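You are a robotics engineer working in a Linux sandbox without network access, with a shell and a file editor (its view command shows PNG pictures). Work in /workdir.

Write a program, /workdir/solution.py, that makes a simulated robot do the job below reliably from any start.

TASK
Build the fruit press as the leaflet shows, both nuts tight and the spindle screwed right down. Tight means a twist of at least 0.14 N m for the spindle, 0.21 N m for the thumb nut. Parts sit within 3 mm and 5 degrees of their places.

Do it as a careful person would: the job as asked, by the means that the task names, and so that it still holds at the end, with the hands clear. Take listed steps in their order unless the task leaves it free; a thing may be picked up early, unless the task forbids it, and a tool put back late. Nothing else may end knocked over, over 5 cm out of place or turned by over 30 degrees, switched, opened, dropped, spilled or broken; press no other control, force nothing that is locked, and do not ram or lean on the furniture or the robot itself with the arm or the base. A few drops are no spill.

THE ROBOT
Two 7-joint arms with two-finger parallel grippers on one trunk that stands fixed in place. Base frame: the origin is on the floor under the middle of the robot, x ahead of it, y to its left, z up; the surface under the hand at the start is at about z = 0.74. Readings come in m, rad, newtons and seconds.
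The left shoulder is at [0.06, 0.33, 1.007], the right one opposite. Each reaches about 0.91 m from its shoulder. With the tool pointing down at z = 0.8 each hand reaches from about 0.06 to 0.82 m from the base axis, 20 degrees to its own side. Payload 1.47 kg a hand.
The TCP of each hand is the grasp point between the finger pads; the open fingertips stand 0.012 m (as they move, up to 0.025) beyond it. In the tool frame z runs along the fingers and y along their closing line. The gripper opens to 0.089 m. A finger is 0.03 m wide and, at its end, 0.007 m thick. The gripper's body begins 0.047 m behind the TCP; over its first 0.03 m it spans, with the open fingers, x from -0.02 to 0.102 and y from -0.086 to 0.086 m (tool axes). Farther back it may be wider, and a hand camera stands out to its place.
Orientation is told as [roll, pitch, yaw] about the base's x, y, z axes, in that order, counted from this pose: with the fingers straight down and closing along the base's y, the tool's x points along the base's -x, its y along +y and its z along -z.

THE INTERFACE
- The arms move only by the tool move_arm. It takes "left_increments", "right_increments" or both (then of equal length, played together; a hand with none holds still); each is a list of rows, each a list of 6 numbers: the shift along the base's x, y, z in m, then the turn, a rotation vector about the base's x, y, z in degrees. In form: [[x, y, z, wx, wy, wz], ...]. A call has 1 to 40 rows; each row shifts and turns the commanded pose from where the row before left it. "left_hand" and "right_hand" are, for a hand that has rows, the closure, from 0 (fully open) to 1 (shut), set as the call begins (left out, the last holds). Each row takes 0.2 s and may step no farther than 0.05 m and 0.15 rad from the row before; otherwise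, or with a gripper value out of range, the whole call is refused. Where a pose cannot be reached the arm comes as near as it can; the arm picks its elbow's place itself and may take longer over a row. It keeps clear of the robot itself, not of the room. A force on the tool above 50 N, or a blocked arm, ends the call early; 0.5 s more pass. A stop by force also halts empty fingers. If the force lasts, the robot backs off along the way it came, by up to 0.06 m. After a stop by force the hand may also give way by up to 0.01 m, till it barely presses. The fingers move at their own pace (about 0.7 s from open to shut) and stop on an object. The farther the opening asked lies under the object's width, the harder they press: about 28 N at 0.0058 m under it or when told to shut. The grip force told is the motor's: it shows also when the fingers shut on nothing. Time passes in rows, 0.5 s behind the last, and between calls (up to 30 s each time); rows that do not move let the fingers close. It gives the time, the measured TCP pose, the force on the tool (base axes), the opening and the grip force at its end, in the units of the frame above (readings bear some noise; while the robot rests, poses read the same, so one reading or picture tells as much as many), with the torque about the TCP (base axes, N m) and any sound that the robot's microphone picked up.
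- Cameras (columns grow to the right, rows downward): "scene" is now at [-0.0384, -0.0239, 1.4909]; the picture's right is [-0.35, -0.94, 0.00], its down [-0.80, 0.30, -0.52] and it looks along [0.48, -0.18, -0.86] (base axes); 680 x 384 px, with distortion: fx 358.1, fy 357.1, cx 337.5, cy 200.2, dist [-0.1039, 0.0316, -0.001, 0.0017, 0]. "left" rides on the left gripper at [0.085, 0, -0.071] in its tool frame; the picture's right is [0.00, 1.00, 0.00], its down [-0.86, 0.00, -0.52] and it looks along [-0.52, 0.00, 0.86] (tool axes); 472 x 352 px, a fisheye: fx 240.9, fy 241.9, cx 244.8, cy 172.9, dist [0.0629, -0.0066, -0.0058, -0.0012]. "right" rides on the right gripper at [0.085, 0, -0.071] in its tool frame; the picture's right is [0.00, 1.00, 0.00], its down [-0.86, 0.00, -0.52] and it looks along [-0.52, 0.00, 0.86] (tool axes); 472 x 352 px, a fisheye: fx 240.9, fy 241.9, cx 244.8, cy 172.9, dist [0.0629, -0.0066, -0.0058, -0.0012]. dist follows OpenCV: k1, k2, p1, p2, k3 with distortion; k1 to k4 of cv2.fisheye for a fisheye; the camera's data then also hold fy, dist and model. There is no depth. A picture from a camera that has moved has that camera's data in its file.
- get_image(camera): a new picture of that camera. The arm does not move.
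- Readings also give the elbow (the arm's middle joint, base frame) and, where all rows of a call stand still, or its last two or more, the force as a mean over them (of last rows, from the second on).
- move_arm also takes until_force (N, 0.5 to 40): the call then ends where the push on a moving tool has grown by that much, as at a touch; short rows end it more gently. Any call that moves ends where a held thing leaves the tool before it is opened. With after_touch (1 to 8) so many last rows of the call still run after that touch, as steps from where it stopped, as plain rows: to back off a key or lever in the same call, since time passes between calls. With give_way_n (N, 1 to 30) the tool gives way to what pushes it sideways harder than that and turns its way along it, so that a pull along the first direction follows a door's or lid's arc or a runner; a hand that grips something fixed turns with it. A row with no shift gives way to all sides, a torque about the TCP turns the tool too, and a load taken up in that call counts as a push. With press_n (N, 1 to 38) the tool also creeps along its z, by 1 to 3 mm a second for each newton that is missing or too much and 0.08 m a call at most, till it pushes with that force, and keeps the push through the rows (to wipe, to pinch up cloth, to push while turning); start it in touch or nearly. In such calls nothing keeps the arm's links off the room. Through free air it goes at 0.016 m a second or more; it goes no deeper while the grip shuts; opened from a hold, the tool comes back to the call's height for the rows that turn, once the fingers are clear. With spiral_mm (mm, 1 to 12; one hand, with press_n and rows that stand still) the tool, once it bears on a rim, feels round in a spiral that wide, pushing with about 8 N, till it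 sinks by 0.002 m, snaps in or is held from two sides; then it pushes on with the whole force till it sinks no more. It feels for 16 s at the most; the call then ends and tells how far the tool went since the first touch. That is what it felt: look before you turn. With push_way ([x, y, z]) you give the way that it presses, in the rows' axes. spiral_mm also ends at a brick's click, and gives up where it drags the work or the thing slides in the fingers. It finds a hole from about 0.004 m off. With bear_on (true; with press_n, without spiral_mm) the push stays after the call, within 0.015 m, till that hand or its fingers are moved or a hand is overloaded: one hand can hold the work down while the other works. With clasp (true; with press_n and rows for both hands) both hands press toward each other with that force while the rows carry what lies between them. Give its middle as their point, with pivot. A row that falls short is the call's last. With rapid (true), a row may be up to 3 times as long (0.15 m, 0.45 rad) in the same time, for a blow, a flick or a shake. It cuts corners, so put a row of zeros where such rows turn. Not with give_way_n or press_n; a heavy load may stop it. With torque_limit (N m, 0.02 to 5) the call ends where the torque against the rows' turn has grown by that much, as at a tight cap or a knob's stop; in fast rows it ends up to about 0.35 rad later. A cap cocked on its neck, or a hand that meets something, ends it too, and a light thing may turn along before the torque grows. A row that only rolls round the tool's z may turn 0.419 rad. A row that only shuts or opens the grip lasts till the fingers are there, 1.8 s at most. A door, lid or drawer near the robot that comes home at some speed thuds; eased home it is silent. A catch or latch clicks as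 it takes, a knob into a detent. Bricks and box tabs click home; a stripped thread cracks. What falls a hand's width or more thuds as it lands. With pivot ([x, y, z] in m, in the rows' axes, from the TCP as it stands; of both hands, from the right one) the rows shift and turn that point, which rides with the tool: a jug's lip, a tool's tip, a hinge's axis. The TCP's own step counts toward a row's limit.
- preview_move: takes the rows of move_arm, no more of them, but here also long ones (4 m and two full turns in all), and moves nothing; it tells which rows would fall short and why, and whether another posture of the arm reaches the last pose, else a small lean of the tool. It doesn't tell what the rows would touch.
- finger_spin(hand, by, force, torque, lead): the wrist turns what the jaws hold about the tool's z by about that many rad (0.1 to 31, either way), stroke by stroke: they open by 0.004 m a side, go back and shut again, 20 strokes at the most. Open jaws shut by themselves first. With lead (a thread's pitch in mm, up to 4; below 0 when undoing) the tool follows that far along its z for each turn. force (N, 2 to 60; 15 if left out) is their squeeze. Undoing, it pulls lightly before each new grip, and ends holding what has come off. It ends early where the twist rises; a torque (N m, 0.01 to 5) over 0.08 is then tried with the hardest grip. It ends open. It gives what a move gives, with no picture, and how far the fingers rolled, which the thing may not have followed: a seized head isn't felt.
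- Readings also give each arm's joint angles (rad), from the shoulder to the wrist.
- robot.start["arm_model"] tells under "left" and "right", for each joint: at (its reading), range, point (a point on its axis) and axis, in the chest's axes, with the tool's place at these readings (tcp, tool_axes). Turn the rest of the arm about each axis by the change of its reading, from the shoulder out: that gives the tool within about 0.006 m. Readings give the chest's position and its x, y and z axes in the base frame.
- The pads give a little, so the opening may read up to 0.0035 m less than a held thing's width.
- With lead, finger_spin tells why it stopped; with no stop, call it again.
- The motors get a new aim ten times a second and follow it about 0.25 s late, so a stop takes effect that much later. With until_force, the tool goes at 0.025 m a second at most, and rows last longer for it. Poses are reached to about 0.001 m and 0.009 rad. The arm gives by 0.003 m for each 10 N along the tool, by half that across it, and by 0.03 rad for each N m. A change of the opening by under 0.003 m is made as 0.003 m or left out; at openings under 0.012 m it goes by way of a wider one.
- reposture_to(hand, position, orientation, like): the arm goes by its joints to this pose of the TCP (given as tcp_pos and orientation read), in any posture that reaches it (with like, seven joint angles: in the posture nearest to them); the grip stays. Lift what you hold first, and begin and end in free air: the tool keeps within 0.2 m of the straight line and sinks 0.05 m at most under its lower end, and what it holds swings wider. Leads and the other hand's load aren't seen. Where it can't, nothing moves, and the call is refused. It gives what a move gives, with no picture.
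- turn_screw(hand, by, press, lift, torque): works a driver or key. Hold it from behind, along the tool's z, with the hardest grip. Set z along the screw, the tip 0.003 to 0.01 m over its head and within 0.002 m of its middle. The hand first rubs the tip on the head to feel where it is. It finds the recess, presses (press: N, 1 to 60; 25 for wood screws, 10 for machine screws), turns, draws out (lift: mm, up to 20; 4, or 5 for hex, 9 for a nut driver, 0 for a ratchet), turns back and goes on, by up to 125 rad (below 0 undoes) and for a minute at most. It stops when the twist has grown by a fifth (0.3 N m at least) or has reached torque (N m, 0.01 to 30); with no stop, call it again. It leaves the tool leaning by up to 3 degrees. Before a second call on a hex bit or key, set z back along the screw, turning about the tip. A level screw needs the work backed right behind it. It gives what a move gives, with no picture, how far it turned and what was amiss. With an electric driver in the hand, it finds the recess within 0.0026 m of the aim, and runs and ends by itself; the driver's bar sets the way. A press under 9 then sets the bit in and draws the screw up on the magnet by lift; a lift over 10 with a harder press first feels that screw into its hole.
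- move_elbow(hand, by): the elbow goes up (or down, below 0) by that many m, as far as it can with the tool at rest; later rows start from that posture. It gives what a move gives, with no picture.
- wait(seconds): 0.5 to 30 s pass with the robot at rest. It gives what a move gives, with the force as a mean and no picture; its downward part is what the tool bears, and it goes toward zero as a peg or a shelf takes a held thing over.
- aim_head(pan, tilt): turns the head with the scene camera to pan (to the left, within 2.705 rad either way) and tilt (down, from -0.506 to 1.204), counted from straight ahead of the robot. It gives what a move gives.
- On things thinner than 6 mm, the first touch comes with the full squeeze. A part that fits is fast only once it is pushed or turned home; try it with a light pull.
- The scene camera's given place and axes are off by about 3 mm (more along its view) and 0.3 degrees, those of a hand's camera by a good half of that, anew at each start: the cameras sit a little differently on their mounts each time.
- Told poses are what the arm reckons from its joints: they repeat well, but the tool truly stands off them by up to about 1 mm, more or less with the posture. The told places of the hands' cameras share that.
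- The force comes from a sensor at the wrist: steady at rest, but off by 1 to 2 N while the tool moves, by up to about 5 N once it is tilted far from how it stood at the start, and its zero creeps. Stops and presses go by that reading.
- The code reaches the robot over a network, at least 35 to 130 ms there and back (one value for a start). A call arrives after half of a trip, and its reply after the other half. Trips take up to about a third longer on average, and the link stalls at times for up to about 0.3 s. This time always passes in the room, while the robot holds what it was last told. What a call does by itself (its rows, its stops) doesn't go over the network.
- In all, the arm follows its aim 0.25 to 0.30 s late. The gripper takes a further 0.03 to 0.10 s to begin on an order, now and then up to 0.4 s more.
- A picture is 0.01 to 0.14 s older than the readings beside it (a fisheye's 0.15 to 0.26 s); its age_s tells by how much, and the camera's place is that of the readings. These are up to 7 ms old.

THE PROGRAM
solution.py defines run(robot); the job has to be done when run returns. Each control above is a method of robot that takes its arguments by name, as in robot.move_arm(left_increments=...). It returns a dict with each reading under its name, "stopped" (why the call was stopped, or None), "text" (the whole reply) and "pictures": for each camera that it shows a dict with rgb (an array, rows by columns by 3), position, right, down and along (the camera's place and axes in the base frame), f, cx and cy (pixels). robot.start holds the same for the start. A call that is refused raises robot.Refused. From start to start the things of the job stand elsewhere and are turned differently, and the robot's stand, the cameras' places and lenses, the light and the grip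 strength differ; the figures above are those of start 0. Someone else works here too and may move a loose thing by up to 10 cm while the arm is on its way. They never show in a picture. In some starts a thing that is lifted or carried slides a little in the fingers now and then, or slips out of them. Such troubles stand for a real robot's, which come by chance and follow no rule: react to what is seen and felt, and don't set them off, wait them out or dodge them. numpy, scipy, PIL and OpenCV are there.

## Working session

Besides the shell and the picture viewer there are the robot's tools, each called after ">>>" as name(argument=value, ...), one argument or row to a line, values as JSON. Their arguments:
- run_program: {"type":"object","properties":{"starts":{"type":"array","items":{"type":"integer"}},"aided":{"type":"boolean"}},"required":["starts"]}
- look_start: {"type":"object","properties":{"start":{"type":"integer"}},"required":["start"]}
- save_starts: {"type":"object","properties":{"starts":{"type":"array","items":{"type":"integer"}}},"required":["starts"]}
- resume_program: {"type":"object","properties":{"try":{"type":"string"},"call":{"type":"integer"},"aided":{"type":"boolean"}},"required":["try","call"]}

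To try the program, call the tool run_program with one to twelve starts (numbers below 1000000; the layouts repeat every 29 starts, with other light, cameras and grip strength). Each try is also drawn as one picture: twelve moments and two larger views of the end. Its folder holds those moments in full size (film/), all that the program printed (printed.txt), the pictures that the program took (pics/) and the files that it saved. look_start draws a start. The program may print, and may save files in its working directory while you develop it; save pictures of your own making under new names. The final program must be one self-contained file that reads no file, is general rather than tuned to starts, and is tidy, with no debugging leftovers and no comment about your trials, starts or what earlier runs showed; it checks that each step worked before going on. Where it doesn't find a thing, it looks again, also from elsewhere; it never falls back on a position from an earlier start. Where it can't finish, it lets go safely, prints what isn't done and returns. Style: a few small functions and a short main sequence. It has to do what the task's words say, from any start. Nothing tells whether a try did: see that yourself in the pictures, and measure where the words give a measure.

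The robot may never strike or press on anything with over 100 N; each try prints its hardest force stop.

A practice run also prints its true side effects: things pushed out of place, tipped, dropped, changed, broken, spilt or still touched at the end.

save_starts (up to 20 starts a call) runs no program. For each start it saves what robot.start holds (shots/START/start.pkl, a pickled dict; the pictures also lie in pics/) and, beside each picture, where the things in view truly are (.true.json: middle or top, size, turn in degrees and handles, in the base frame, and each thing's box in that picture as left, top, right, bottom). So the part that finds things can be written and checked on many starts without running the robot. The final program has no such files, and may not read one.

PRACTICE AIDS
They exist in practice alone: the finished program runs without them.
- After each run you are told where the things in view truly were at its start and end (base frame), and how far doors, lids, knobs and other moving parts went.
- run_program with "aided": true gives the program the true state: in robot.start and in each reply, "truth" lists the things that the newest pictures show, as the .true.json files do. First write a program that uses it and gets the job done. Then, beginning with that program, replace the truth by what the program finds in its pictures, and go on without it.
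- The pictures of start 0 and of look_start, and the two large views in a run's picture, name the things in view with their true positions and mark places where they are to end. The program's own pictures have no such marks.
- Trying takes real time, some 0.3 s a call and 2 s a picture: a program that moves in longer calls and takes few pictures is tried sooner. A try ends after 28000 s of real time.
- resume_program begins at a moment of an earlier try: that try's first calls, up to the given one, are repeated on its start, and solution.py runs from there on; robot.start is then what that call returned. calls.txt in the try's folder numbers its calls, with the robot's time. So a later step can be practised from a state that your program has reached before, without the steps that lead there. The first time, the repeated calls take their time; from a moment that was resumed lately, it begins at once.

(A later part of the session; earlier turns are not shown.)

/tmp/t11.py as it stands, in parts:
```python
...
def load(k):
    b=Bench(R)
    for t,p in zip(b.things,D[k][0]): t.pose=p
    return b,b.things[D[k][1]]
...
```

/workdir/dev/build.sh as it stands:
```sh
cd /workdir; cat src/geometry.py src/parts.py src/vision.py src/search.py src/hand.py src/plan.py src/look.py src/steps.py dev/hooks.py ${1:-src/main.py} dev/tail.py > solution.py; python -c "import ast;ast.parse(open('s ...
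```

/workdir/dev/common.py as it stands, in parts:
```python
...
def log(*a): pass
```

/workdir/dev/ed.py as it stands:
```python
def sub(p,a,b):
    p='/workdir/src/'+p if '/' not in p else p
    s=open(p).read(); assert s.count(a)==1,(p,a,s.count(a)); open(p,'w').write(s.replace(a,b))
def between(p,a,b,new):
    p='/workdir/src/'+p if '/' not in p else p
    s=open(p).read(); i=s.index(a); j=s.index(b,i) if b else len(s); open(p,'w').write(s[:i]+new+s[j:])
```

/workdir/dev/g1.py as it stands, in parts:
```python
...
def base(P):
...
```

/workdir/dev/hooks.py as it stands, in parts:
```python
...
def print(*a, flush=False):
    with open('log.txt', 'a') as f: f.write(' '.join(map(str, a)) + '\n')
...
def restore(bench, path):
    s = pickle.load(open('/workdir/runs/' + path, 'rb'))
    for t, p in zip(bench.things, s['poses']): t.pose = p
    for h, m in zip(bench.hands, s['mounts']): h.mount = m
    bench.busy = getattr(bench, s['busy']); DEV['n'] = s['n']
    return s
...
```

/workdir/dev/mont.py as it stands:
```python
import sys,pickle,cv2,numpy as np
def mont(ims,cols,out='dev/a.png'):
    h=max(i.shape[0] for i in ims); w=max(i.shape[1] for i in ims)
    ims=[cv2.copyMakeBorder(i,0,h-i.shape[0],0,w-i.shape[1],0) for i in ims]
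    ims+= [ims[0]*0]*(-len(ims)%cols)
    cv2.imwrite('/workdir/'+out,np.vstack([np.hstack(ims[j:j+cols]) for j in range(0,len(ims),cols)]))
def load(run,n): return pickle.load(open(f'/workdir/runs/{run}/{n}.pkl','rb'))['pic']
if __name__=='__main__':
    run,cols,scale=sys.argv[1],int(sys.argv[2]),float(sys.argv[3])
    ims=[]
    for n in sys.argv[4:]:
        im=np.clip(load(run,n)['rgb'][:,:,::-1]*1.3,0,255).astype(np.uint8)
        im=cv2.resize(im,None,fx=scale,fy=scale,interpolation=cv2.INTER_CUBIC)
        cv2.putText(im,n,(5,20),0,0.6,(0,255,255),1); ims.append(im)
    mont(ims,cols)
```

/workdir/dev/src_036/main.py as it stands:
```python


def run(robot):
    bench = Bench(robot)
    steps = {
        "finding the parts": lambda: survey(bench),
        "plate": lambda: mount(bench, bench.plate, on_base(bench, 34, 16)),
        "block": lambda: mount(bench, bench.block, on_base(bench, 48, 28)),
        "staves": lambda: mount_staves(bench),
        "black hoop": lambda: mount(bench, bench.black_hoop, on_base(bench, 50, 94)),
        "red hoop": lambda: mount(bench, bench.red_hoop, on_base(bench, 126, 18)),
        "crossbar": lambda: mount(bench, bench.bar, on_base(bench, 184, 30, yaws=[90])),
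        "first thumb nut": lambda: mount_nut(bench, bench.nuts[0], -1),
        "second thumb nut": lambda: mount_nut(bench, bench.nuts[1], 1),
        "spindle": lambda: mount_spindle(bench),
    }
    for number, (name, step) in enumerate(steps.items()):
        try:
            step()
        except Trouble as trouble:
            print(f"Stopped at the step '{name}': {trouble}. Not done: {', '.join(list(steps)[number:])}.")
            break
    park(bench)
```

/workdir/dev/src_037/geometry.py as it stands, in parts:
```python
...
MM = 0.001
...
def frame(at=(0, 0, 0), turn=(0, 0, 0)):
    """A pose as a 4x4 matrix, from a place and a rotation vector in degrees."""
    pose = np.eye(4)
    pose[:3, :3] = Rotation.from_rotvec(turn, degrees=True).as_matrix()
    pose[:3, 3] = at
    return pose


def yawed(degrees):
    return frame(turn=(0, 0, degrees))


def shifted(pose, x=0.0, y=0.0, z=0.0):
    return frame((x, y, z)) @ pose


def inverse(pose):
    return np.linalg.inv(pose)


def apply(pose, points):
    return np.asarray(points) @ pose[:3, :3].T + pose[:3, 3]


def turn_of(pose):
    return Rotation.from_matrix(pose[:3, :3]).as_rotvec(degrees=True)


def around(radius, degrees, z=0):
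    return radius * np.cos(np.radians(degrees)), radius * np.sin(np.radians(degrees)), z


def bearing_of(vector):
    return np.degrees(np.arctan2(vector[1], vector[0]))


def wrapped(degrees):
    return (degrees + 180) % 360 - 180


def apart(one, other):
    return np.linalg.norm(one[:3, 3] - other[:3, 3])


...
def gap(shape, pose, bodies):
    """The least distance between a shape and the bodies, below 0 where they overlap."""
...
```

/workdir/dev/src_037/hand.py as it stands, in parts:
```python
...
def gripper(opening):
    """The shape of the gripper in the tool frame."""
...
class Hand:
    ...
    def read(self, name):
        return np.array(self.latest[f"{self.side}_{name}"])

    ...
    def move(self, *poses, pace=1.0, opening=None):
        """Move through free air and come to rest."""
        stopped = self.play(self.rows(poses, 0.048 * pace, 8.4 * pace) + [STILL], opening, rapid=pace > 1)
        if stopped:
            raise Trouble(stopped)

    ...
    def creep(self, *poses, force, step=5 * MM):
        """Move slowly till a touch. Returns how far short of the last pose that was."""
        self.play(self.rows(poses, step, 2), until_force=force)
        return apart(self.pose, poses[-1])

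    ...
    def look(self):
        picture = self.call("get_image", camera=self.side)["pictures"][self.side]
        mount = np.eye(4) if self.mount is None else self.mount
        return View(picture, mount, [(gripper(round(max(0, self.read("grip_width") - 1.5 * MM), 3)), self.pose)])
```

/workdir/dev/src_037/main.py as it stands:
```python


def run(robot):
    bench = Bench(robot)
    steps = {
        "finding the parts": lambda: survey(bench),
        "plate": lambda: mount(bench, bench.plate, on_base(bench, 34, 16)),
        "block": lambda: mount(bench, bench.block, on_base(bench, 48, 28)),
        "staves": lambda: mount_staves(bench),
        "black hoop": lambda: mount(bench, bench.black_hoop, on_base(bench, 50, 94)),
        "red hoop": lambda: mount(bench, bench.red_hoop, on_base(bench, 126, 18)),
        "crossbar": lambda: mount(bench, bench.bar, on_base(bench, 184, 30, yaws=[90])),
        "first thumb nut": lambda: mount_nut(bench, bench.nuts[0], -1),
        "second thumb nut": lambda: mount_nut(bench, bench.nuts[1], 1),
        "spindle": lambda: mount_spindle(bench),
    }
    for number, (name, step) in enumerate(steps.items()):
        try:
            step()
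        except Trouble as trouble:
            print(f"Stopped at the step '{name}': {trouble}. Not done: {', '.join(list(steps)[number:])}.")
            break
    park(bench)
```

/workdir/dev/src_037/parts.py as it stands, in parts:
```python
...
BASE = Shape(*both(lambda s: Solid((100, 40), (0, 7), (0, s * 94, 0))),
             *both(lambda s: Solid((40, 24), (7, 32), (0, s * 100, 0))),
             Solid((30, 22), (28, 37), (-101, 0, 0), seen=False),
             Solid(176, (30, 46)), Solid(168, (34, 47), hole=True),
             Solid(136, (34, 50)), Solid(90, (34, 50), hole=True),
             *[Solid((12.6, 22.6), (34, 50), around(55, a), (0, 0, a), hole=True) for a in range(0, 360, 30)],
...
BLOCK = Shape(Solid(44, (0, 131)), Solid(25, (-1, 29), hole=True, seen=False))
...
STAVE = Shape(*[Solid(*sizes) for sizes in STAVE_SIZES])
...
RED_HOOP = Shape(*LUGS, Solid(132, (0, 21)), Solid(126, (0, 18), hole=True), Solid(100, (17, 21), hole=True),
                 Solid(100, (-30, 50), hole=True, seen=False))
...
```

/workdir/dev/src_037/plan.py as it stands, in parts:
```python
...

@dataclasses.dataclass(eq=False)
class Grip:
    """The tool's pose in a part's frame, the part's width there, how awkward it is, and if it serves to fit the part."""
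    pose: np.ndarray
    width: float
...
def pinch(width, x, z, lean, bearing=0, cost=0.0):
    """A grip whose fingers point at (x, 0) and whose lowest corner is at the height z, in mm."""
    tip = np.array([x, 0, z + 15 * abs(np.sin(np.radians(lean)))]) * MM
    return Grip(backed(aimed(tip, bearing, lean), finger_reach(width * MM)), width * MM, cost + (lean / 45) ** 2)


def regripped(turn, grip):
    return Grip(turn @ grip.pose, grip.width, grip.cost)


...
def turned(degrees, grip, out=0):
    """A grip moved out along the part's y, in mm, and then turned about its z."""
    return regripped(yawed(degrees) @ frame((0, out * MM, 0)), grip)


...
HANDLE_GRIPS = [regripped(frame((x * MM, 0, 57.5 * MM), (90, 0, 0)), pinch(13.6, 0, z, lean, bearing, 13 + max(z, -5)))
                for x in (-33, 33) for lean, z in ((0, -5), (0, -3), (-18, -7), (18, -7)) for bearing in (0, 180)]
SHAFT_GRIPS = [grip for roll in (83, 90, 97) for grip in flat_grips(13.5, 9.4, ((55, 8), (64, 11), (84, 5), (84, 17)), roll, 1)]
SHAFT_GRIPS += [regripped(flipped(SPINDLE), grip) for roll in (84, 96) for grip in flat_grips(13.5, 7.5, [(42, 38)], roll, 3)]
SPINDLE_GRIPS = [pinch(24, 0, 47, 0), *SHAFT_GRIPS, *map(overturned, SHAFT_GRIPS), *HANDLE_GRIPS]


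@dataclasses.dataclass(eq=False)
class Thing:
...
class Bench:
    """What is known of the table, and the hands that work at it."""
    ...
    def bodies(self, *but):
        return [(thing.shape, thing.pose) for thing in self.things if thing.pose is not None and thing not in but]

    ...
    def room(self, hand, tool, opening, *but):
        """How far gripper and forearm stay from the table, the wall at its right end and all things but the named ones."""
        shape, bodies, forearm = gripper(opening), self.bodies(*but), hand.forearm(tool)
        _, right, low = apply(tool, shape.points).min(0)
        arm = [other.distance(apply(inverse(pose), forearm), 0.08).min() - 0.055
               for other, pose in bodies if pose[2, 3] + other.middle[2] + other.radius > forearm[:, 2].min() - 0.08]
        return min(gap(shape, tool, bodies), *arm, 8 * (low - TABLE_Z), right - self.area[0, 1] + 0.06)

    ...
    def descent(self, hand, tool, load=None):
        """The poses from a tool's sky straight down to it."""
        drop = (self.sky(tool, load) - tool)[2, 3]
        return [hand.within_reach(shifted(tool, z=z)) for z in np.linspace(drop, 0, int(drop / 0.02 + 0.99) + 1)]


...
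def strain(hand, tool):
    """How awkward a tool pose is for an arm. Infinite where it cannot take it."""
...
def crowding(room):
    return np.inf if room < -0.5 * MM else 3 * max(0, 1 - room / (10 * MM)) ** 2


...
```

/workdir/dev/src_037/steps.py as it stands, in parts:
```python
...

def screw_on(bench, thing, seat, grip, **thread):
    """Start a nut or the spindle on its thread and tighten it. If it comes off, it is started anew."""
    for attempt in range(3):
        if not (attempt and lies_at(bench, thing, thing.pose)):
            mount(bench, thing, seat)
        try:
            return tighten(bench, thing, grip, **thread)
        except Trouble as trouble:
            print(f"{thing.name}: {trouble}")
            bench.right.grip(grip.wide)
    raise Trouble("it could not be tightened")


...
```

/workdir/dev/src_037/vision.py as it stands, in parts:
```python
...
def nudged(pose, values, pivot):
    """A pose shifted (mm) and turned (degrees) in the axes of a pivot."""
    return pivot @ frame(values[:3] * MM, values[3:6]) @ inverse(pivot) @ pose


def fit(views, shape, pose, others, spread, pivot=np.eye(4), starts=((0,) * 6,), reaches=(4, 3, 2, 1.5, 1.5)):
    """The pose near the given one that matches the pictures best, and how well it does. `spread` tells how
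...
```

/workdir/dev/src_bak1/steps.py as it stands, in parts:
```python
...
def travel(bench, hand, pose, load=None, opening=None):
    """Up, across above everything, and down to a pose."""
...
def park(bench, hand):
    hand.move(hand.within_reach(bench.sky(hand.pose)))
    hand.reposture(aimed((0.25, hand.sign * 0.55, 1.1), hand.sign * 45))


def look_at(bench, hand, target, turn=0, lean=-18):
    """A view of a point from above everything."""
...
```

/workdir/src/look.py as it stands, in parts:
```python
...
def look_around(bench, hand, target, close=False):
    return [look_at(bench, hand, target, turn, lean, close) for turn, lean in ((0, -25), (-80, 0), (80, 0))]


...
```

```bash
cd /workdir; cat dev/t_bar.py dev/common.py dev/ed.py; python - <<'E'
import pickle,glob,numpy as np
np.set_printoptions(precision=3,suppress=True)
s=set()
for f in glob.glob('runs/03[023]_*/state_survey.pkl'):
    p=pickle.load(open(f,'rb'))['poses'][1]; s.add((round(p[0,3],2),round(p[1,3],2),round(np.degrees(np.arctan2(p[1,0],p[0,0])))))
print(sorted(s))
E
ls runs/030_start8 runs/032_start59; tail -3 runs/030_start8/calls.txt; grep -n "SAVED" runs/030_start8/log.txt runs/032_start59/log.txt runs/032_start69/log.txt runs/032_start62/log.txt | grep hoop
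```

```text
def run(robot):
    bench = Bench(robot)
    survey(bench)
    hand, bar = bench.right, bench.bar
    locate(bench, bar, bar.pose[:3, 3])
    plan = min(filter(None, (choose(bench, [bar], stop, bar) for stop in list(bench.table_stops(bar))[:8])), key=lambda p: p.cost + 5 * (p.hand is not hand))
    hand = plan.hand
    take(bench, plan)
    best = None
    for spot in bench.free_spots(bar, UPRIGHT):
        for yaw in range(0, 360, 15):
            for roll in (-70, 70):
                pose = frame(spot + (0, 0, 0.035), (0, 0, yaw)) @ frame(turn=(roll, 0, 0))
                tool = pose @ hand.held
                st, tw = hand.wrist(tool)
                c = abs(tw) / 100 + abs(st - 0.45) * 5 + 5 * (bench.room(hand, shifted(tool, z=0.03), 0.05) < 0.0)
                c += 3 * (gap(gripper(0.05), tool, bench.bodies()) < 0.02)
                if best is None or c < best[0]: best = c, tool
    tool = best[1]
    low = apply(tool, gripper(0.05).points)[:, 2].min()
    tool = shifted(tool, z=TABLE_Z + 0.004 - low)
    log("roll", best[0], tool[:3, 3] * 1000)
    hand.move(shifted(tool, z=0.25))
    hand.creep(shifted(tool, z=0.03), tool, force=6)
    hand.held = None
    hand.grip(0.045)
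    with contextlib.suppress(Trouble):
        hand.move(backed(hand.pose, 0.04), shifted(backed(hand.pose, 0.04), z=0.14))
    with contextlib.suppress(Trouble):
        hand.move(aimed((0.4, -0.15, 1.05), 30))
    bench.mishaps = [hand]
    locate(bench, bar, tool[:3, 3])
    log("bar", bar.pose)
    for i in range(3):
        if bar.fallen:
            free(bench, [bar])
            log("bar", bar.pose)
    park(bench)
import sys,pickle,json,glob,time
sys.path.insert(0,'/workdir/dev')
from mont import mont,load
import os
for f in ['geometry','parts','vision','search','hand','plan','look','steps']:
    if os.path.exists(f'/workdir/src/{f}.py'): exec(compile(open(f'/workdir/src/{f}.py').read(),f'/workdir/src/{f}.py','exec'))
np.set_printoptions(precision=4,suppress=True,linewidth=170)
def start(i): return pickle.load(open(f'/workdir/shots/{i}/start.pkl','rb'))
def truth(i):
    th={}
    for c in ['scene','left','right']:
        for t in json.load(open(f'/workdir/shots/{i}/pics/000_{c}.true.json'))['things']: th[(t['name'],tuple(t['centre']))]=t
    return list(th.values())
def yaw(T): return np.degrees(np.arctan2(T[1,0],T[0,0]))
def draw(v,things,others=(),pad=14,step=2*MM,box=None,size=None,scale=3,name='',full=False,gain=1.3):
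    pts=[v.project(apply(pose,v.outline(shape,pose,[*others,*[t for t in things if t[1] is not pose]],step)[0])) for shape,pose in things]
    pts=np.vstack(pts) if pts else np.zeros((0,2))
    h,w=v.image.shape[:2]
    if len(pts)==0 or full: lo,hi=np.array([0,0]),np.array([w,h])
    else: lo=np.maximum(pts.min(0)-pad,0).astype(int); hi=np.minimum(pts.max(0)+pad,(w,h)).astype(int)
    if box is not None: lo,hi=np.array(box[:2]),np.array(box[2:])
    if size: scale=size/max(hi-lo)
    im=np.clip(v.lens['rgb'][lo[1]:hi[1],lo[0]:hi[0],::-1]*float(gain),0,255).astype(np.uint8)
    im=cv2.resize(im,None,fx=scale,fy=scale,interpolation=cv2.INTER_CUBIC)
    for p in (pts-lo+.5)*scale-.5: cv2.circle(im,tuple(np.round(p*16).astype(int)),10 if scale>1.5 else 4,(0,255,0),-1,cv2.LINE_AA,4)
    cv2.putText(im,name,(3,14),0,0.5,(0,255,255),1)
    return im
def survey_views(s):
    d=glob.glob(f'/workdir/runs/*_start{s}/survey.pkl')[0]
    return [View(pic,np.eye(4),[(gripper(FULL_OPENING),tool)]) for pic,tool,j in pickle.load(open(d,'rb'))]
def log(*a): pass
def sub(p,a,b):
    p='/workdir/src/'+p if '/' not in p else p
    s=open(p).read(); assert s.count(a)==1,(p,a,s.count(a)); open(p,'w').write(s.replace(a,b))
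def between(p,a,b,new):
    p='/workdir/src/'+p if '/' not in p else p
    s=open(p).read(); i=s.index(a); j=s.index(b,i) if b else len(s); open(p,'w').write(s[:i]+new+s[j:])
[(np.float64(0.41), np.float64(-0.27), 1), (np.float64(0.41), np.float64(-0.22), 0), (np.float64(0.41), np.float64(-0.17), 0), (np.float64(0.41), np.float64(-0.12), 0), (np.float64(0.42), np.float64(-0.27), 0), (np.float64(0.42), np.float64(-0.22), 0), (np.float64(0.42), np.float64(-0.17), 0), (np.float64(0.42), np.float64(-0.12), 0), (np.float64(0.46), np.float64(-0.17), 0), (np.float64(0.46), np.float64(-0.12), 0), (np.float64(0.47), np.float64(-0.27), 0), (np.float64(0.47), np.float64(-0.22), 0), (np.float64(0.47), np.float64(-0.17), 0), (np.float64(0.47), np.float64(-0.12), 0), (np.float64(0.51), np.float64(-0.17), 0), (np.float64(0.52), np.float64(-0.17), 0), (np.float64(0.57), np.float64(-0.22), 0), (np.float64(0.61), np.float64(-0.17), 0), (np.float64(0.62), np.float64(-0.17), 0)]
runs/030_start8:
calls.txt
film
film.png
fits.pkl
log.txt
pics
printed.txt
solution.py
state_black_hoop.pkl
state_block.pkl
state_crossbar.pkl
state_plate.pkl
state_red_hoop.pkl
state_spindle.pkl
state_staves.pkl
state_survey.pkl
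state_thumb_nut.pkl
trace.txt
v

runs/032_start59:
calls.txt
film
film.png
fits.pkl
log.txt
pics
printed.txt
solution.py
state_black_hoop.pkl
state_block.pkl
state_crossbar.pkl
state_plate.pkl
state_red_hoop.pkl
state_spindle.pkl
state_staves.pkl
state_survey.pkl
state_thumb_nut.pkl
trace.txt
v
759 1579.5 s get_image
760 1581.5 s move_arm
761 1583.7 s reposture_to
runs/030_start8/log.txt:157: 494   798s SAVED black_hoop
runs/030_start8/log.txt:167: 521   841s SAVED red_hoop
runs/032_start59/log.txt:143: 498   853s SAVED black_hoop
runs/032_start59/log.txt:153: 527   902s SAVED red_hoop
runs/032_start69/log.txt:151: 494   896s SAVED black_hoop
runs/032_start69/log.txt:161: 524   945s SAVED red_hoop
runs/032_start62/log.txt:141: 463   788s SAVED black_hoop
runs/032_start62/log.txt:151: 494   836s SAVED red_hoop
```

```bash
cd /workdir; python - <<'E'
import sys; sys.path.insert(0,'dev')
from ed import *
sub('plan.py','''SPINDLE_GRIPS = [pinch(24, 0, 47, 0), *SHAFT_GRIPS, *map(overturned, SHAFT_GRIPS), *HANDLE_GRIPS]
''','''SPINDLE_GRIPS = [pinch(24, 0, 47, 0), *SHAFT_GRIPS, *map(overturned, SHAFT_GRIPS), *HANDLE_GRIPS]
OVER_THE_RIM = [turned(angle, regripped(frame((0, 0, 0.13), (-8, 0, 0)), pinch(32, -lean / 4, 0, lean, bearing)), 55)
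                for angle in (0, -23, 23) for lean in (-15, 0, 15) for bearing in (0, 180)]
''')
sub('steps.py','''def screw_on(bench''','''def lean_of(bench, views, stave, slot):
    """By how many degrees a stave leans toward the middle of the press."""
    pose, match = fit(views, STAVE, slot, bench.bodies(stave), (0.2, 0.2, 0.3, 1.5, 0.2, 0.2), frame((0, 0, 9 * MM)),
                      [(0, 0, 0, -lean, 0, 0) for lean in (0, 2, 3.5)])
    log("lean", bearing_of((slot - bench.base.pose)[:3, 3]), match, turn_of(inverse(slot) @ pose))
    return -turn_of(inverse(slot) @ pose)[0] * (match > 0.4)


def press_outward(bench, spoke):
    """Reach over the basket's rim at a bearing and press the stave there outward with one finger."""
    hand, way = bench.right, around(7 * MM, spoke)

    def cost(grip):
        poses = [shifted(stand @ grip.pose, *way), *bench.descent(hand, stand @ grip.pose)]
        return grip.cost + strain(hand, poses[0]) + crowding(min(bench.room(hand, pose, grip.shut) for pose in poses))

    stand = frame(bench.base.pose[:3, 3], (0, 0, spoke - 90))
    grip = min(OVER_THE_RIM, key=cost)
    log("press", spoke, OVER_THE_RIM.index(grip), cost(grip))
    if cost(grip) < np.inf:
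        travel(bench, hand, shifted(stand @ grip.pose, z=0.025), opening=grip.width)
        hand.creep(stand @ grip.pose, force=4)
        log("down", (hand.pose - stand @ grip.pose)[:3, 3] / MM, hand.read("contact_force"))
        hand.creep(shifted(hand.pose, *way), force=4, step=1.5 * MM)
        log("out", (hand.pose - stand @ grip.pose)[:3, 3] / MM, hand.read("contact_force"))
        hand.move(shifted(hand.pose, z=0.025), pace=0.5)


def straighten(bench):
    """A hoop may tip a stave inward on its way down. Set such staves upright again."""
    spokes = [bearing_of((stave.pose - bench.base.pose)[:3, 3]) for stave in bench.staves]
    for _ in range(3):
        views = look_around(bench, bench.right, apply(bench.base.pose, (0, 0, 0.14)))
        leaning = [spoke for stave, spoke in zip(bench.staves, spokes)
                   if lean_of(bench, views, stave, frame(stave.pose[:3, 3] * (1, 1, 0) + (0, 0, bench.base.pose[2, 3] + 0.034), (0, 0, spoke + 90))) > 1.5]
        if not leaning:
            return
        for spoke in leaning:
            with contextlib.suppress(Trouble):
                press_outward(bench, spoke)


def screw_on(bench''')
E
cat > dev/e5.py <<'E'
from common import *
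class R: start={}
import time
done=set()
for f in sorted(glob.glob('/workdir/runs/03[023]_*/state_red_hoop.pkl')):
    s=pickle.load(open(f,'rb')); key=tuple(np.round((s['poses'][1][:2,3]-(0.415,-0.12))/0.05).astype(int))
    if key in done: continue
    done.add(key)
    b=Bench(R)
    for t,p in zip(b.things,s['poses']): t.pose=p
    hand=b.right; out=[]; t0=time.time()
    for spoke in range(0,360,30):
        stand = frame(b.base.pose[:3, 3], (0, 0, spoke - 90)); way=around(7*MM,spoke)
        res=[]
        for grip in OVER_THE_RIM:
            poses = [shifted(stand @ grip.pose, *way), *b.descent(hand, stand @ grip.pose)]
            rooms=[b.room(hand, pose, grip.shut) for pose in poses]
            res.append((grip.cost + strain(hand, poses[0]) + crowding(min(rooms)), rooms[0], min(rooms[1:])))
        i=int(np.argmin([r[0] for r in res])); out.append('%d:%d/%.1f/%.1f/%.1f'%(spoke,i,res[i][0],res[i][1]*1000,res[i][2]*1000))
    print(b.base.pose[:2,3],' '.join(out),'%.0fs'%(time.time()-t0),flush=True)
E
cd dev; python e5.py
```

```text
[ 0.4135 -0.1209] 0:0/inf/-4.9/-6.8 30:3/3.3/-0.4/3.4 60:2/3.3/-0.4/3.4 90:0/inf/-6.6/-6.3 120:2/3.3/-0.4/3.4 150:2/3.3/-0.4/3.4 180:0/inf/-4.9/-6.8 210:2/3.3/-0.4/3.4 240:3/3.3/-0.4/3.4 270:0/inf/-6.6/-6.3 300:3/3.3/-0.4/3.4 330:3/3.3/-0.4/3.4 5s
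[ 0.4656 -0.171 ] 0:0/inf/-4.9/-6.5 30:2/3.3/-0.4/3.4 60:2/3.3/-0.4/3.4 90:0/inf/-6.9/-6.7 120:2/3.3/-0.4/3.4 150:2/3.3/-0.4/3.4 180:0/inf/-4.9/-6.5 210:3/3.3/-0.4/3.4 240:3/3.3/-0.4/3.4 270:0/inf/-6.9/-6.7 300:3/3.3/-0.4/3.4 330:3/3.3/-0.4/3.4 6s
[ 0.6156 -0.1718] 0:0/inf/-4.9/-6.6 30:2/3.5/-0.4/3.4 60:2/3.3/-0.4/3.4 90:0/inf/-6.8/-6.6 120:2/3.3/-0.4/3.4 150:2/3.3/-0.4/3.4 180:0/inf/-4.9/-6.6 210:3/3.3/-0.4/3.4 240:3/3.3/-0.4/3.4 270:0/inf/-6.8/-6.6 300:3/3.3/-0.4/3.4 330:3/3.3/-0.4/3.4 7s
[ 0.4652 -0.2214] 0:0/inf/-4.9/-6.4 30:2/3.3/-0.4/3.4 60:2/3.3/-0.4/3.4 90:0/inf/-7.1/-6.8 120:2/3.3/-0.4/3.4 150:2/3.3/-0.4/3.4 180:0/inf/-4.9/-6.4 210:3/3.3/-0.4/3.4 240:3/3.3/-0.4/3.4 270:0/inf/-7.1/-6.8 300:3/3.3/-0.4/3.4 330:3/3.3/-0.4/3.4 6s
[ 0.5162 -0.1719] 0:0/inf/-4.9/-6.6 30:2/3.3/-0.4/3.4 60:2/3.3/-0.4/3.4 90:0/inf/-6.8/-6.6 120:2/3.3/-0.4/3.4 150:2/3.3/-0.4/3.4 180:0/inf/-4.9/-6.6 210:3/3.3/-0.4/3.4 240:3/3.3/-0.4/3.4 270:0/inf/-6.8/-6.6 300:3/3.3/-0.4/3.4 330:3/3.3/-0.4/3.4 6s
[ 0.4634 -0.1202] 0:0/inf/-4.9/-6.7 30:2/3.3/-0.4/3.4 60:2/3.3/-0.4/3.4 90:0/inf/-6.8/-6.5 120:2/3.3/-0.4/3.4 150:2/3.3/-0.4/3.4 180:0/inf/-4.9/-6.7 210:3/3.3/-0.4/3.4 240:3/3.3/-0.4/3.4 270:0/inf/-6.8/-6.5 300:3/3.3/-0.4/3.4 330:3/3.3/-0.4/3.4 6s
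[ 0.5669 -0.2191] 0:0/inf/-4.9/-6.5 30:2/3.3/-0.4/3.4 60:2/3.3/-0.4/3.4 90:0/inf/-7.0/-6.7 120:2/3.3/-0.4/3.4 150:2/3.3/-0.4/3.4 180:0/inf/-4.9/-6.5 210:3/3.3/-0.4/3.4 240:3/3.3/-0.4/3.4 270:0/inf/-7.0/-6.7 300:3/3.3/-0.4/3.4 330:3/3.3/-0.4/3.4 6s
[ 0.4173 -0.1708] 0:0/inf/-4.9/-6.6 30:2/3.3/-0.4/3.4 60:2/3.3/-0.4/3.4 90:0/inf/-5.9/-5.6 120:2/3.3/-0.4/3.4 150:2/3.3/-0.4/3.4 180:0/inf/-4.9/-6.6 210:3/3.3/-0.4/3.4 240:3/3.3/-0.4/3.4 270:0/inf/-5.9/-5.6 300:3/3.3/-0.4/3.4 330:3/3.3/-0.4/3.4 6s
[ 0.4154 -0.2711] 0:0/inf/-4.9/-6.8 30:2/3.3/-0.4/3.4 60:2/3.3/-0.4/3.4 90:0/inf/-6.6/-6.4 120:2/3.3/-0.4/3.4 150:2/3.3/-0.4/3.4 180:0/inf/-4.9/-6.8 210:3/3.4/-0.4/3.4 240:3/3.3/-0.4/3.4 270:0/inf/-6.6/-6.4 300:3/3.3/-0.4/3.4 330:3/3.3/-0.4/3.4 6s
[ 0.4662 -0.2693] 0:0/inf/-4.9/-6.7 30:2/3.3/-0.4/3.4 60:2/3.3/-0.4/3.4 90:0/inf/-6.0/-5.7 120:2/3.3/-0.4/3.4 150:2/3.3/-0.4/3.4 180:0/inf/-4.9/-6.7 210:3/3.3/-0.4/3.4 240:3/3.3/-0.4/3.4 270:0/inf/-6.0/-5.7 300:3/3.3/-0.4/3.4 330:3/3.3/-0.4/3.4 6s
[ 0.4141 -0.2195] 0:0/inf/-4.9/-6.8 30:2/3.3/-0.4/3.4 60:2/3.3/-0.4/3.4 90:0/inf/-6.0/-5.8 120:2/3.3/-0.4/3.4 150:2/3.3/-0.4/3.4 180:0/inf/-4.9/-6.8 210:3/3.4/-0.4/3.4 240:3/3.3/-0.4/3.4 270:0/inf/-6.0/-5.8 300:3/3.3/-0.4/3.4 330:3/3.3/-0.4/3.4 6s
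```

```bash
cd /workdir/dev; cat > e6.py <<'E'
from common import *
class R: start={}
s=pickle.load(open('/workdir/runs/030_start8/state_red_hoop.pkl','rb'))
b=Bench(R)
for t,p in zip(b.things,s['poses']): t.pose=p
hand=b.right
for z,tilt,out,d in ((0.135,8,55,7),(0.135,5,55,7),(0.135,5,55,6),(0.136,4,55.5,6),(0.136,6,55,6.5)):
  print('z',z,'tilt',tilt,'out',out,'d',d)
  for spoke,phis in ((30,(0,)),(0,(18,20,23)),(270,(15,18,20,23))):
    stave=min(b.staves,key=lambda t:abs(wrapped(bearing_of((t.pose-b.base.pose)[:3,3])-spoke)))
    slot=frame(b.base.pose[:3,3]+around(0.055,spoke,0.034),(0,0,spoke+90))
    lean=nudged(slot,np.array([0,0,0,-3.3,0,0.]),slot@frame((0,0,0.009)))
    for phi in phis:
      for bearing in (0,180):
        g=turned(phi, regripped(frame((0, 0, z), (-tilt, 0, 0)), pinch(32, 0, 0, 0, bearing)), out)
        stand = frame(b.base.pose[:3, 3], (0, 0, spoke - 90)); way=around(d*MM,spoke+phi)
        t=stand@g.pose; e=shifted(t,*way); G=gripper(0.032)
        print('  ',spoke,phi,bearing,'start %.1f'%(1000*min(b.room(hand,p,0.032) for p in b.descent(hand,t))),'leaning %.1f'%(1000*gap(G,t,[(STAVE,lean)])),'end %.1f'%(1000*b.room(hand,e,0.032)),'upright %.1f'%(1000*gap(G,e,[(STAVE,slot)])), 'hoop %.1f'%(1000*gap(G,e,[(RED_HOOP,b.red_hoop.pose)])),'base %.1f'%(1000*gap(G,e,[(BASE,b.base.pose)])), 'block %.1f'%(1000*gap(G,t,[(BLOCK,b.block.pose)])))
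E
python e6.py
```

```text
z 0.135 tilt 8 out 55 d 7
   30 0 0 start 3.4 leaning 3.7 end 0.4 upright 2.3 hoop 0.4 base 20.0 block 3.4
   30 0 180 start 3.4 leaning 3.7 end 0.4 upright 2.3 hoop 0.4 base 13.8 block 3.4
   0 18 0 start 0.9 leaning 1.1 end 0.1 upright 0.1 hoop 0.5 base 20.0 block 3.4
   0 18 180 start 0.9 leaning 1.1 end 0.1 upright 0.1 hoop 0.5 base 20.0 block 3.4
   0 20 0 start 3.4 leaning 1.1 end 0.1 upright 0.1 hoop 0.4 base 20.0 block 3.4
   0 20 180 start 3.4 leaning 1.1 end 0.1 upright 0.1 hoop 0.4 base 20.0 block 3.4
   0 23 0 start 3.4 leaning 1.0 end 0.3 upright 0.3 hoop 0.4 base 20.0 block 3.4
   0 23 180 start 3.4 leaning 1.0 end 0.3 upright 0.3 hoop 0.4 base 19.0 block 3.4
   270 15 0 start 2.6 leaning 1.3 end 0.1 upright 0.2 hoop 0.5 base 2.5 block 3.4
   270 15 180 start 2.6 leaning 1.3 end 0.1 upright 0.2 hoop 0.5 base 2.5 block 3.4
   270 18 0 start 3.4 leaning 1.1 end 0.1 upright 0.1 hoop 0.2 base 6.4 block 3.4
   270 18 180 start 3.4 leaning 1.1 end 0.1 upright 0.1 hoop 0.2 base 6.4 block 3.4
   270 20 0 start 3.4 leaning 1.1 end 0.1 upright 0.1 hoop 0.4 base 7.4 block 3.4
   270 20 180 start 3.4 leaning 1.1 end 0.1 upright 0.1 hoop 0.4 base 7.4 block 3.4
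   270 23 0 start 3.4 leaning 1.0 end 0.3 upright 0.3 hoop 0.3 base 10.5 block 3.4
   270 23 180 start 3.4 leaning 1.0 end 0.3 upright 0.3 hoop 0.3 base 10.5 block 3.4
z 0.135 tilt 5 out 55 d 7
   30 0 0 start 1.3 leaning 3.9 end 0.7 upright 2.5 hoop 0.7 base 20.0 block 1.3
   30 0 180 start 1.3 leaning 3.9 end 0.7 upright 2.5 hoop 0.7 base 12.0 block 1.3
   0 18 0 start 0.9 leaning 1.3 end 0.3 upright 0.3 hoop 0.7 base 20.0 block 1.3
   0 18 180 start 0.9 leaning 1.3 end 0.3 upright 0.3 hoop 0.7 base 20.0 block 1.3
   0 20 0 start 1.3 leaning 1.4 end 0.3 upright 0.2 hoop 0.7 base 20.0 block 1.3
   0 20 180 start 1.3 leaning 1.4 end 0.3 upright 0.2 hoop 0.7 base 18.7 block 1.3
   0 23 0 start 1.3 leaning 1.2 end 0.5 upright 0.5 hoop 0.7 base 20.0 block 1.3
   0 23 180 start 1.3 leaning 1.2 end 0.5 upright 0.5 hoop 0.7 base 15.2 block 1.3
   270 15 0 start 1.3 leaning 1.6 end 0.4 upright 0.4 hoop 0.7 base 2.6 block 1.3
   270 15 180 start 1.3 leaning 1.6 end 0.4 upright 0.4 hoop 0.7 base 2.6 block 1.3
   270 18 0 start 1.3 leaning 1.3 end 0.3 upright 0.3 hoop 0.7 base 7.6 block 1.3
   270 18 180 start 1.3 leaning 1.3 end 0.3 upright 0.3 hoop 0.7 base 7.6 block 1.3
   270 20 0 start 1.3 leaning 1.4 end 0.3 upright 0.2 hoop 0.7 base 8.5 block 1.3
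   270 20 180 start 1.3 leaning 1.4 end 0.3 upright 0.2 hoop 0.7 base 8.5 block 1.3
   270 23 0 start 1.3 leaning 1.2 end 0.5 upright 0.5 hoop 0.7 base 11.3 block 1.3
   270 23 180 start 1.3 leaning 1.2 end 0.5 upright 0.5 hoop 0.7 base 11.3 block 1.3
z 0.135 tilt 5 out 55 d 6
   30 0 0 start 1.3 leaning 3.9 end 1.6 upright 3.5 hoop 1.6 base 20.0 block 1.3
   30 0 180 start 1.3 leaning 3.9 end 1.6 upright 3.5 hoop 1.6 base 11.9 block 1.3
   0 18 0 start 0.9 leaning 1.3 end 1.3 upright 1.3 hoop 1.6 base 20.0 block 1.3
   0 18 180 start 0.9 leaning 1.3 end 1.3 upright 1.3 hoop 1.6 base 20.0 block 1.3
   0 20 0 start 1.3 leaning 1.4 end 1.2 upright 1.2 hoop 1.6 base 20.0 block 1.3
   0 20 180 start 1.3 leaning 1.4 end 1.2 upright 1.2 hoop 1.6 base 17.9 block 1.3
   0 23 0 start 1.3 leaning 1.2 end 1.4 upright 1.4 hoop 1.6 base 20.0 block 1.3
   0 23 180 start 1.3 leaning 1.2 end 1.4 upright 1.4 hoop 1.6 base 14.5 block 1.3
   270 15 0 start 1.3 leaning 1.6 end 1.3 upright 1.4 hoop 1.6 base 2.6 block 1.3
   270 15 180 start 1.3 leaning 1.6 end 1.3 upright 1.4 hoop 1.6 base 2.6 block 1.3
   270 18 0 start 1.3 leaning 1.3 end 1.3 upright 1.3 hoop 1.6 base 7.6 block 1.3
   270 18 180 start 1.3 leaning 1.3 end 1.3 upright 1.3 hoop 1.6 base 7.6 block 1.3
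   270 20 0 start 1.3 leaning 1.4 end 1.2 upright 1.2 hoop 1.6 base 8.5 block 1.3
   270 20 180 start 1.3 leaning 1.4 end 1.2 upright 1.2 hoop 1.6 base 8.5 block 1.3
   270 23 0 start 1.3 leaning 1.2 end 1.4 upright 1.4 hoop 1.6 base 11.2 block 1.3
   270 23 180 start 1.3 leaning 1.2 end 1.4 upright 1.4 hoop 1.6 base 11.2 block 1.3
z 0.136 tilt 4 out 55.5 d 6
   30 0 0 start 1.1 leaning 3.6 end 1.4 upright 3.2 hoop 1.4 base 20.0 block 1.1
   30 0 180 start 1.1 leaning 3.6 end 1.4 upright 3.2 hoop 1.4 base 12.5 block 1.1
   0 18 0 start 1.0 leaning 0.9 end 0.9 upright 0.9 hoop 1.4 base 20.0 block 1.1
   0 18 180 start 1.0 leaning 0.9 end 0.9 upright 0.9 hoop 1.4 base 20.0 block 1.1
   0 20 0 start 1.1 leaning 0.9 end 0.8 upright 0.8 hoop 1.4 base 20.0 block 1.1
   0 20 180 start 1.1 leaning 0.9 end 0.8 upright 0.8 hoop 1.4 base 17.5 block 1.1
   0 23 0 start 1.1 leaning 0.9 end 1.0 upright 1.0 hoop 1.4 base 20.0 block 1.1
   0 23 180 start 1.1 leaning 0.9 end 1.0 upright 1.0 hoop 1.4 base 14.4 block 1.1
   270 15 0 start 1.1 leaning 1.1 end 0.9 upright 0.9 hoop 1.4 base 2.7 block 1.1
   270 15 180 start 1.1 leaning 1.1 end 0.9 upright 0.9 hoop 1.4 base 2.7 block 1.1
   270 18 0 start 1.1 leaning 0.9 end 0.9 upright 0.9 hoop 1.4 base 7.6 block 1.1
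   270 18 180 start 1.1 leaning 0.9 end 0.9 upright 0.9 hoop 1.4 base 7.6 block 1.1
   270 20 0 start 1.1 leaning 0.9 end 0.8 upright 0.8 hoop 1.4 base 9.9 block 1.1
   270 20 180 start 1.1 leaning 0.9 end 0.8 upright 0.8 hoop 1.4 base 9.9 block 1.1
   270 23 0 start 1.1 leaning 0.9 end 1.0 upright 1.0 hoop 1.4 base 12.4 block 1.1
   270 23 180 start 1.1 leaning 0.9 end 1.0 upright 1.0 hoop 1.4 base 12.4 block 1.1
z 0.136 tilt 6 out 55 d 6.5
   30 0 0 start 2.0 leaning 4.0 end 1.1 upright 3.0 hoop 1.1 base 20.0 block 2.0
   30 0 180 start 2.0 leaning 4.0 end 1.1 upright 3.0 hoop 1.1 base 13.2 block 2.0
   0 18 0 start 0.9 leaning 1.3 end 0.7 upright 0.7 hoop 1.1 base 20.0 block 2.0
   0 18 180 start 0.9 leaning 1.3 end 0.7 upright 0.7 hoop 1.1 base 20.0 block 2.0
   0 20 0 start 2.0 leaning 1.2 end 0.7 upright 0.7 hoop 1.1 base 20.0 block 2.0
   0 20 180 start 2.0 leaning 1.2 end 0.7 upright 0.7 hoop 1.1 base 20.0 block 2.0
   0 23 0 start 2.0 leaning 1.3 end 0.9 upright 0.9 hoop 1.1 base 20.0 block 2.0
   0 23 180 start 2.0 leaning 1.3 end 0.9 upright 0.9 hoop 1.1 base 16.7 block 2.0
   270 15 0 start 2.0 leaning 1.4 end 0.8 upright 0.8 hoop 1.1 base 2.6 block 2.0
   270 15 180 start 2.0 leaning 1.4 end 0.8 upright 0.8 hoop 1.1 base 2.6 block 2.0
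   270 18 0 start 2.0 leaning 1.3 end 0.7 upright 0.7 hoop 1.1 base 7.6 block 2.0
   270 18 180 start 2.0 leaning 1.3 end 0.7 upright 0.7 hoop 1.1 base 7.6 block 2.0
   270 20 0 start 2.0 leaning 1.2 end 0.7 upright 0.7 hoop 1.1 base 9.0 block 2.0
   270 20 180 start 2.0 leaning 1.2 end 0.7 upright 0.7 hoop 1.1 base 9.0 block 2.0
   270 23 0 start 2.0 leaning 1.3 end 0.9 upright 0.9 hoop 1.1 base 11.7 block 2.0
   270 23 180 start 2.0 leaning 1.3 end 0.9 upright 0.9 hoop 1.1 base 11.7 block 2.0
```

```bash
cd /workdir; python - <<'E'
import sys; sys.path.insert(0,'dev')
from ed import *
between('plan.py','OVER_THE_RIM = ','\n\n@dataclasses.dataclass(eq=False)\nclass Thing','''OVER_THE_RIM = [turned(angle - 90, regripped(frame((0, 0, 135 * MM), (-8, 0, 0)), pinch(32, 0, 0, 0, bearing)), 54.5)
                for angle in (-21, 21) for bearing in (0, 180)]
''')
between('steps.py','def lean_of(','def screw_on(','''def leans(bench, views, angle):
    """Whether the stave at a bearing from the middle of the press leans inward."""
    slot = bench.base.pose @ frame(around(55 * MM, angle, 34 * MM), (0, 0, angle + 90))
    stave = min(bench.staves, key=lambda stave: apart(stave.pose, slot))
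    pose, match = fit(views, STAVE, slot, bench.bodies(stave), (0.2, 0.2, 0.3, 1.5, 0.2, 0.2), frame((0, 0, 9 * MM)),
                      [(0, 0, 0, -lean, 0, 0) for lean in (0, 2, 3.5)])
    log("lean", angle, match, turn_of(inverse(slot) @ pose))
    return match > 0.4 and turn_of(inverse(slot) @ pose)[0] < -1.5


def press_outward(bench, angle):
    """Reach over the rim and press the stave at a bearing outward with the corner of a finger."""
    hand, stand = bench.right, bench.base.pose @ yawed(angle)

    def cost(grip):
        rooms = [bench.room(hand, pose, grip.shut) for pose in bench.descent(hand, stand @ grip.pose)]
        return strain(hand, stand @ grip.pose) + crowding(min(rooms))

    grip = min(OVER_THE_RIM, key=cost)
    log("press", angle, OVER_THE_RIM.index(grip), cost(grip))
    if cost(grip) < np.inf:
        tool = stand @ grip.pose
        travel(bench, hand, shifted(tool, z=0.02), opening=grip.width)
        hand.creep(tool, force=4)
        log("down", (hand.pose - tool)[:3, 3] / MM, hand.read("contact_force"), hand.read("grip_width") / MM)
        hand.creep(shifted(hand.pose, *around(7.5 * MM, bearing_of((tool - stand)[:3, 3]))), force=4, step=1.5 * MM)
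        log("out", (hand.pose - tool)[:3, 3] / MM, hand.read("contact_force"))
        hand.move(shifted(tool, z=0.02), pace=0.5)


def straighten(bench):
    """A hoop may tip a stave on its way down. Set such staves upright again."""
    for _ in range(3):
        views = look_around(bench, bench.right, apply(bench.base.pose, (0, 0, 0.14)))
        if not (leaning := [angle for angle in range(0, 360, 30) if leans(bench, views, angle)]):
            return
        for angle in leaning:
            with contextlib.suppress(Trouble):
                press_outward(bench, angle)
    print("A stave may still lean a little.")


''')
sub('main.py','''        "crossbar":''','''        "setting the staves upright": lambda: straighten(bench),
        "crossbar":''')
E
cat > dev/t_str.py <<'E'


def run(robot):
    bench = Bench(robot)
    restore(bench, 'PATH')
    bench.right.base = bench.base.pose
    hand = bench.right
    def truth(tag):
        out = []
        for t in hand.latest["truth"]:
            c = np.array(t["centre"]) - bench.base.pose[:3, 3]
            if t["name"] == "stave": out.append((round(bearing_of(c)), round(np.hypot(*c[:2]) * 1000 - 55, 1), t["tilt"]))
            if "hoop" in t["name"] or "block" in t["name"]: out.append((t["name"], (c * 1000).round(1), t["tilt"]))
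        log(tag, *out)
    hand.look(); truth("before")
    straighten(bench)
    truth("after")
    for angle in EXTRA:
        press_outward(bench, angle)
        look_at(bench, hand, apply(bench.base.pose, (0, 0, 0.14))); truth("extra")
    straighten(bench)
    park(bench)
E
sed 's#PATH#030_start8/state_red_hoop.pkl#; s#EXTRA#(90, 270, 180, 60)#' dev/t_str.py > /tmp/m.py; sh dev/build.sh /tmp/m.py && echo built; sed -n '518,523p' runs/030_start8/calls.txt; sed -n '519,522p' runs/030_start8/trace.txt | cut -c1-150
```

```text
built
518 838.3 s move_arm
519 839.3 s move_arm
520 840.6 s move_arm
521 840.7 s get_image
522 843.8 s move_arm
523 843.9 s get_image
519 839.3 move_arm {'right_increments': 1, 'right_hand': 0.7522522522522523} -> [0.4639, -0.1442, 0.9021] O[-0.002, 0.002, -2.059] F[-0.5, 0.2, -0.4] 
520 840.6 move_arm {'right_increments': 3, 'rapid': False} -> [0.464, -0.1449, 0.9421] O[-0.004, 0.002, -2.059] F[-0.6, 0.0, -0.4] M[0.01, -0.08, -0.0
521 840.6 get_image {'camera': 'right'} -> None ONone FNone MNone wNone qNone  [('taken', '')]
522 843.8 move_arm {'right_increments': 12, 'rapid': True, 'right_hand': 0.0} -> [0.3289, -0.1524, 1.0076] O[0.004, 0.318, -2.562] F[-0.5, 0.2, -0.3] 
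```

>>> resume_program(
  try="030_start8",
  call=520,
  aided=true,
)

```text
start 8: the program ran to its end; ended at 1079 s after 115 calls; force stops 0; side effects: none; picture: runs/039_start8/film.png
truly, at the start (base frame, m): stave middle [0.608, 0.104, 0.801], turned -104.0 degrees; stave middle [0.67, 0.054, 0.801], turned -104.0 degrees; stave middle [0.583, 0.005, 0.801], turned -104.0 degrees; stave middle [0.653, -0.012, 0.801], turned -104.0 degrees; stave middle [0.687, 0.119, 0.801], turned -104.0 degrees; stave middle [0.592, 0.038, 0.801], turned -104.0 degrees; stave middle [0.645, -0.045, 0.801], turned -104.0 degrees; stave middle [0.575, -0.028, 0.801], turned -104.0 degrees; stave middle [0.678, 0.086, 0.801], turned -104.0 degrees; stave middle [0.617, 0.137, 0.801], turned -104.0 degrees; stave middle [0.661, 0.021, 0.801], turned -104.0 degrees; stave middle [0.6, 0.071, 0.801], turned -104.0 degrees; black hoop middle [0.412, 0.172, 0.749], turned 90.0 degrees; red top hoop middle [0.656, -0.306, 0.75], turned 98.0 degrees; pressing plate middle [0.549, -0.689, 0.761], turned -158.0 degrees; pressing block middle [0.375, -0.659, 0.806], turned -1.0 degrees
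truly, at the end (base frame, m): stave middle [0.488, -0.123, 0.829], turned -150.0 degrees; stave middle [0.488, -0.217, 0.829], turned 150.0 degrees; stave middle [0.562, -0.143, 0.829], turned 120.0 degrees; stave middle [0.57, -0.169, 0.829], turned -90.0 degrees; stave middle [0.469, -0.143, 0.829], turned 60.0 degrees; stave middle [0.543, -0.217, 0.829], turned -148.0 degrees; stave middle [0.515, -0.116, 0.829], turned 0.0 degrees; stave middle [0.515, -0.225, 0.829], turned 1.0 degrees; stave middle [0.462, -0.17, 0.829], turned 90.0 degrees; stave middle [0.469, -0.197, 0.829], turned -60.0 degrees; stave middle [0.562, -0.197, 0.829], turned -120.0 degrees; stave middle [0.542, -0.122, 0.829], turned 150.0 degrees; black hoop middle [0.514, -0.169, 0.799], turned 179.0 degrees; red top hoop middle [0.519, -0.171, 0.877], turned -180.0 degrees; pressing plate middle [0.515, -0.169, 0.795], turned -109.0 degrees; pressing block middle [0.515, -0.169, 0.854], turned 58.0 degrees
```

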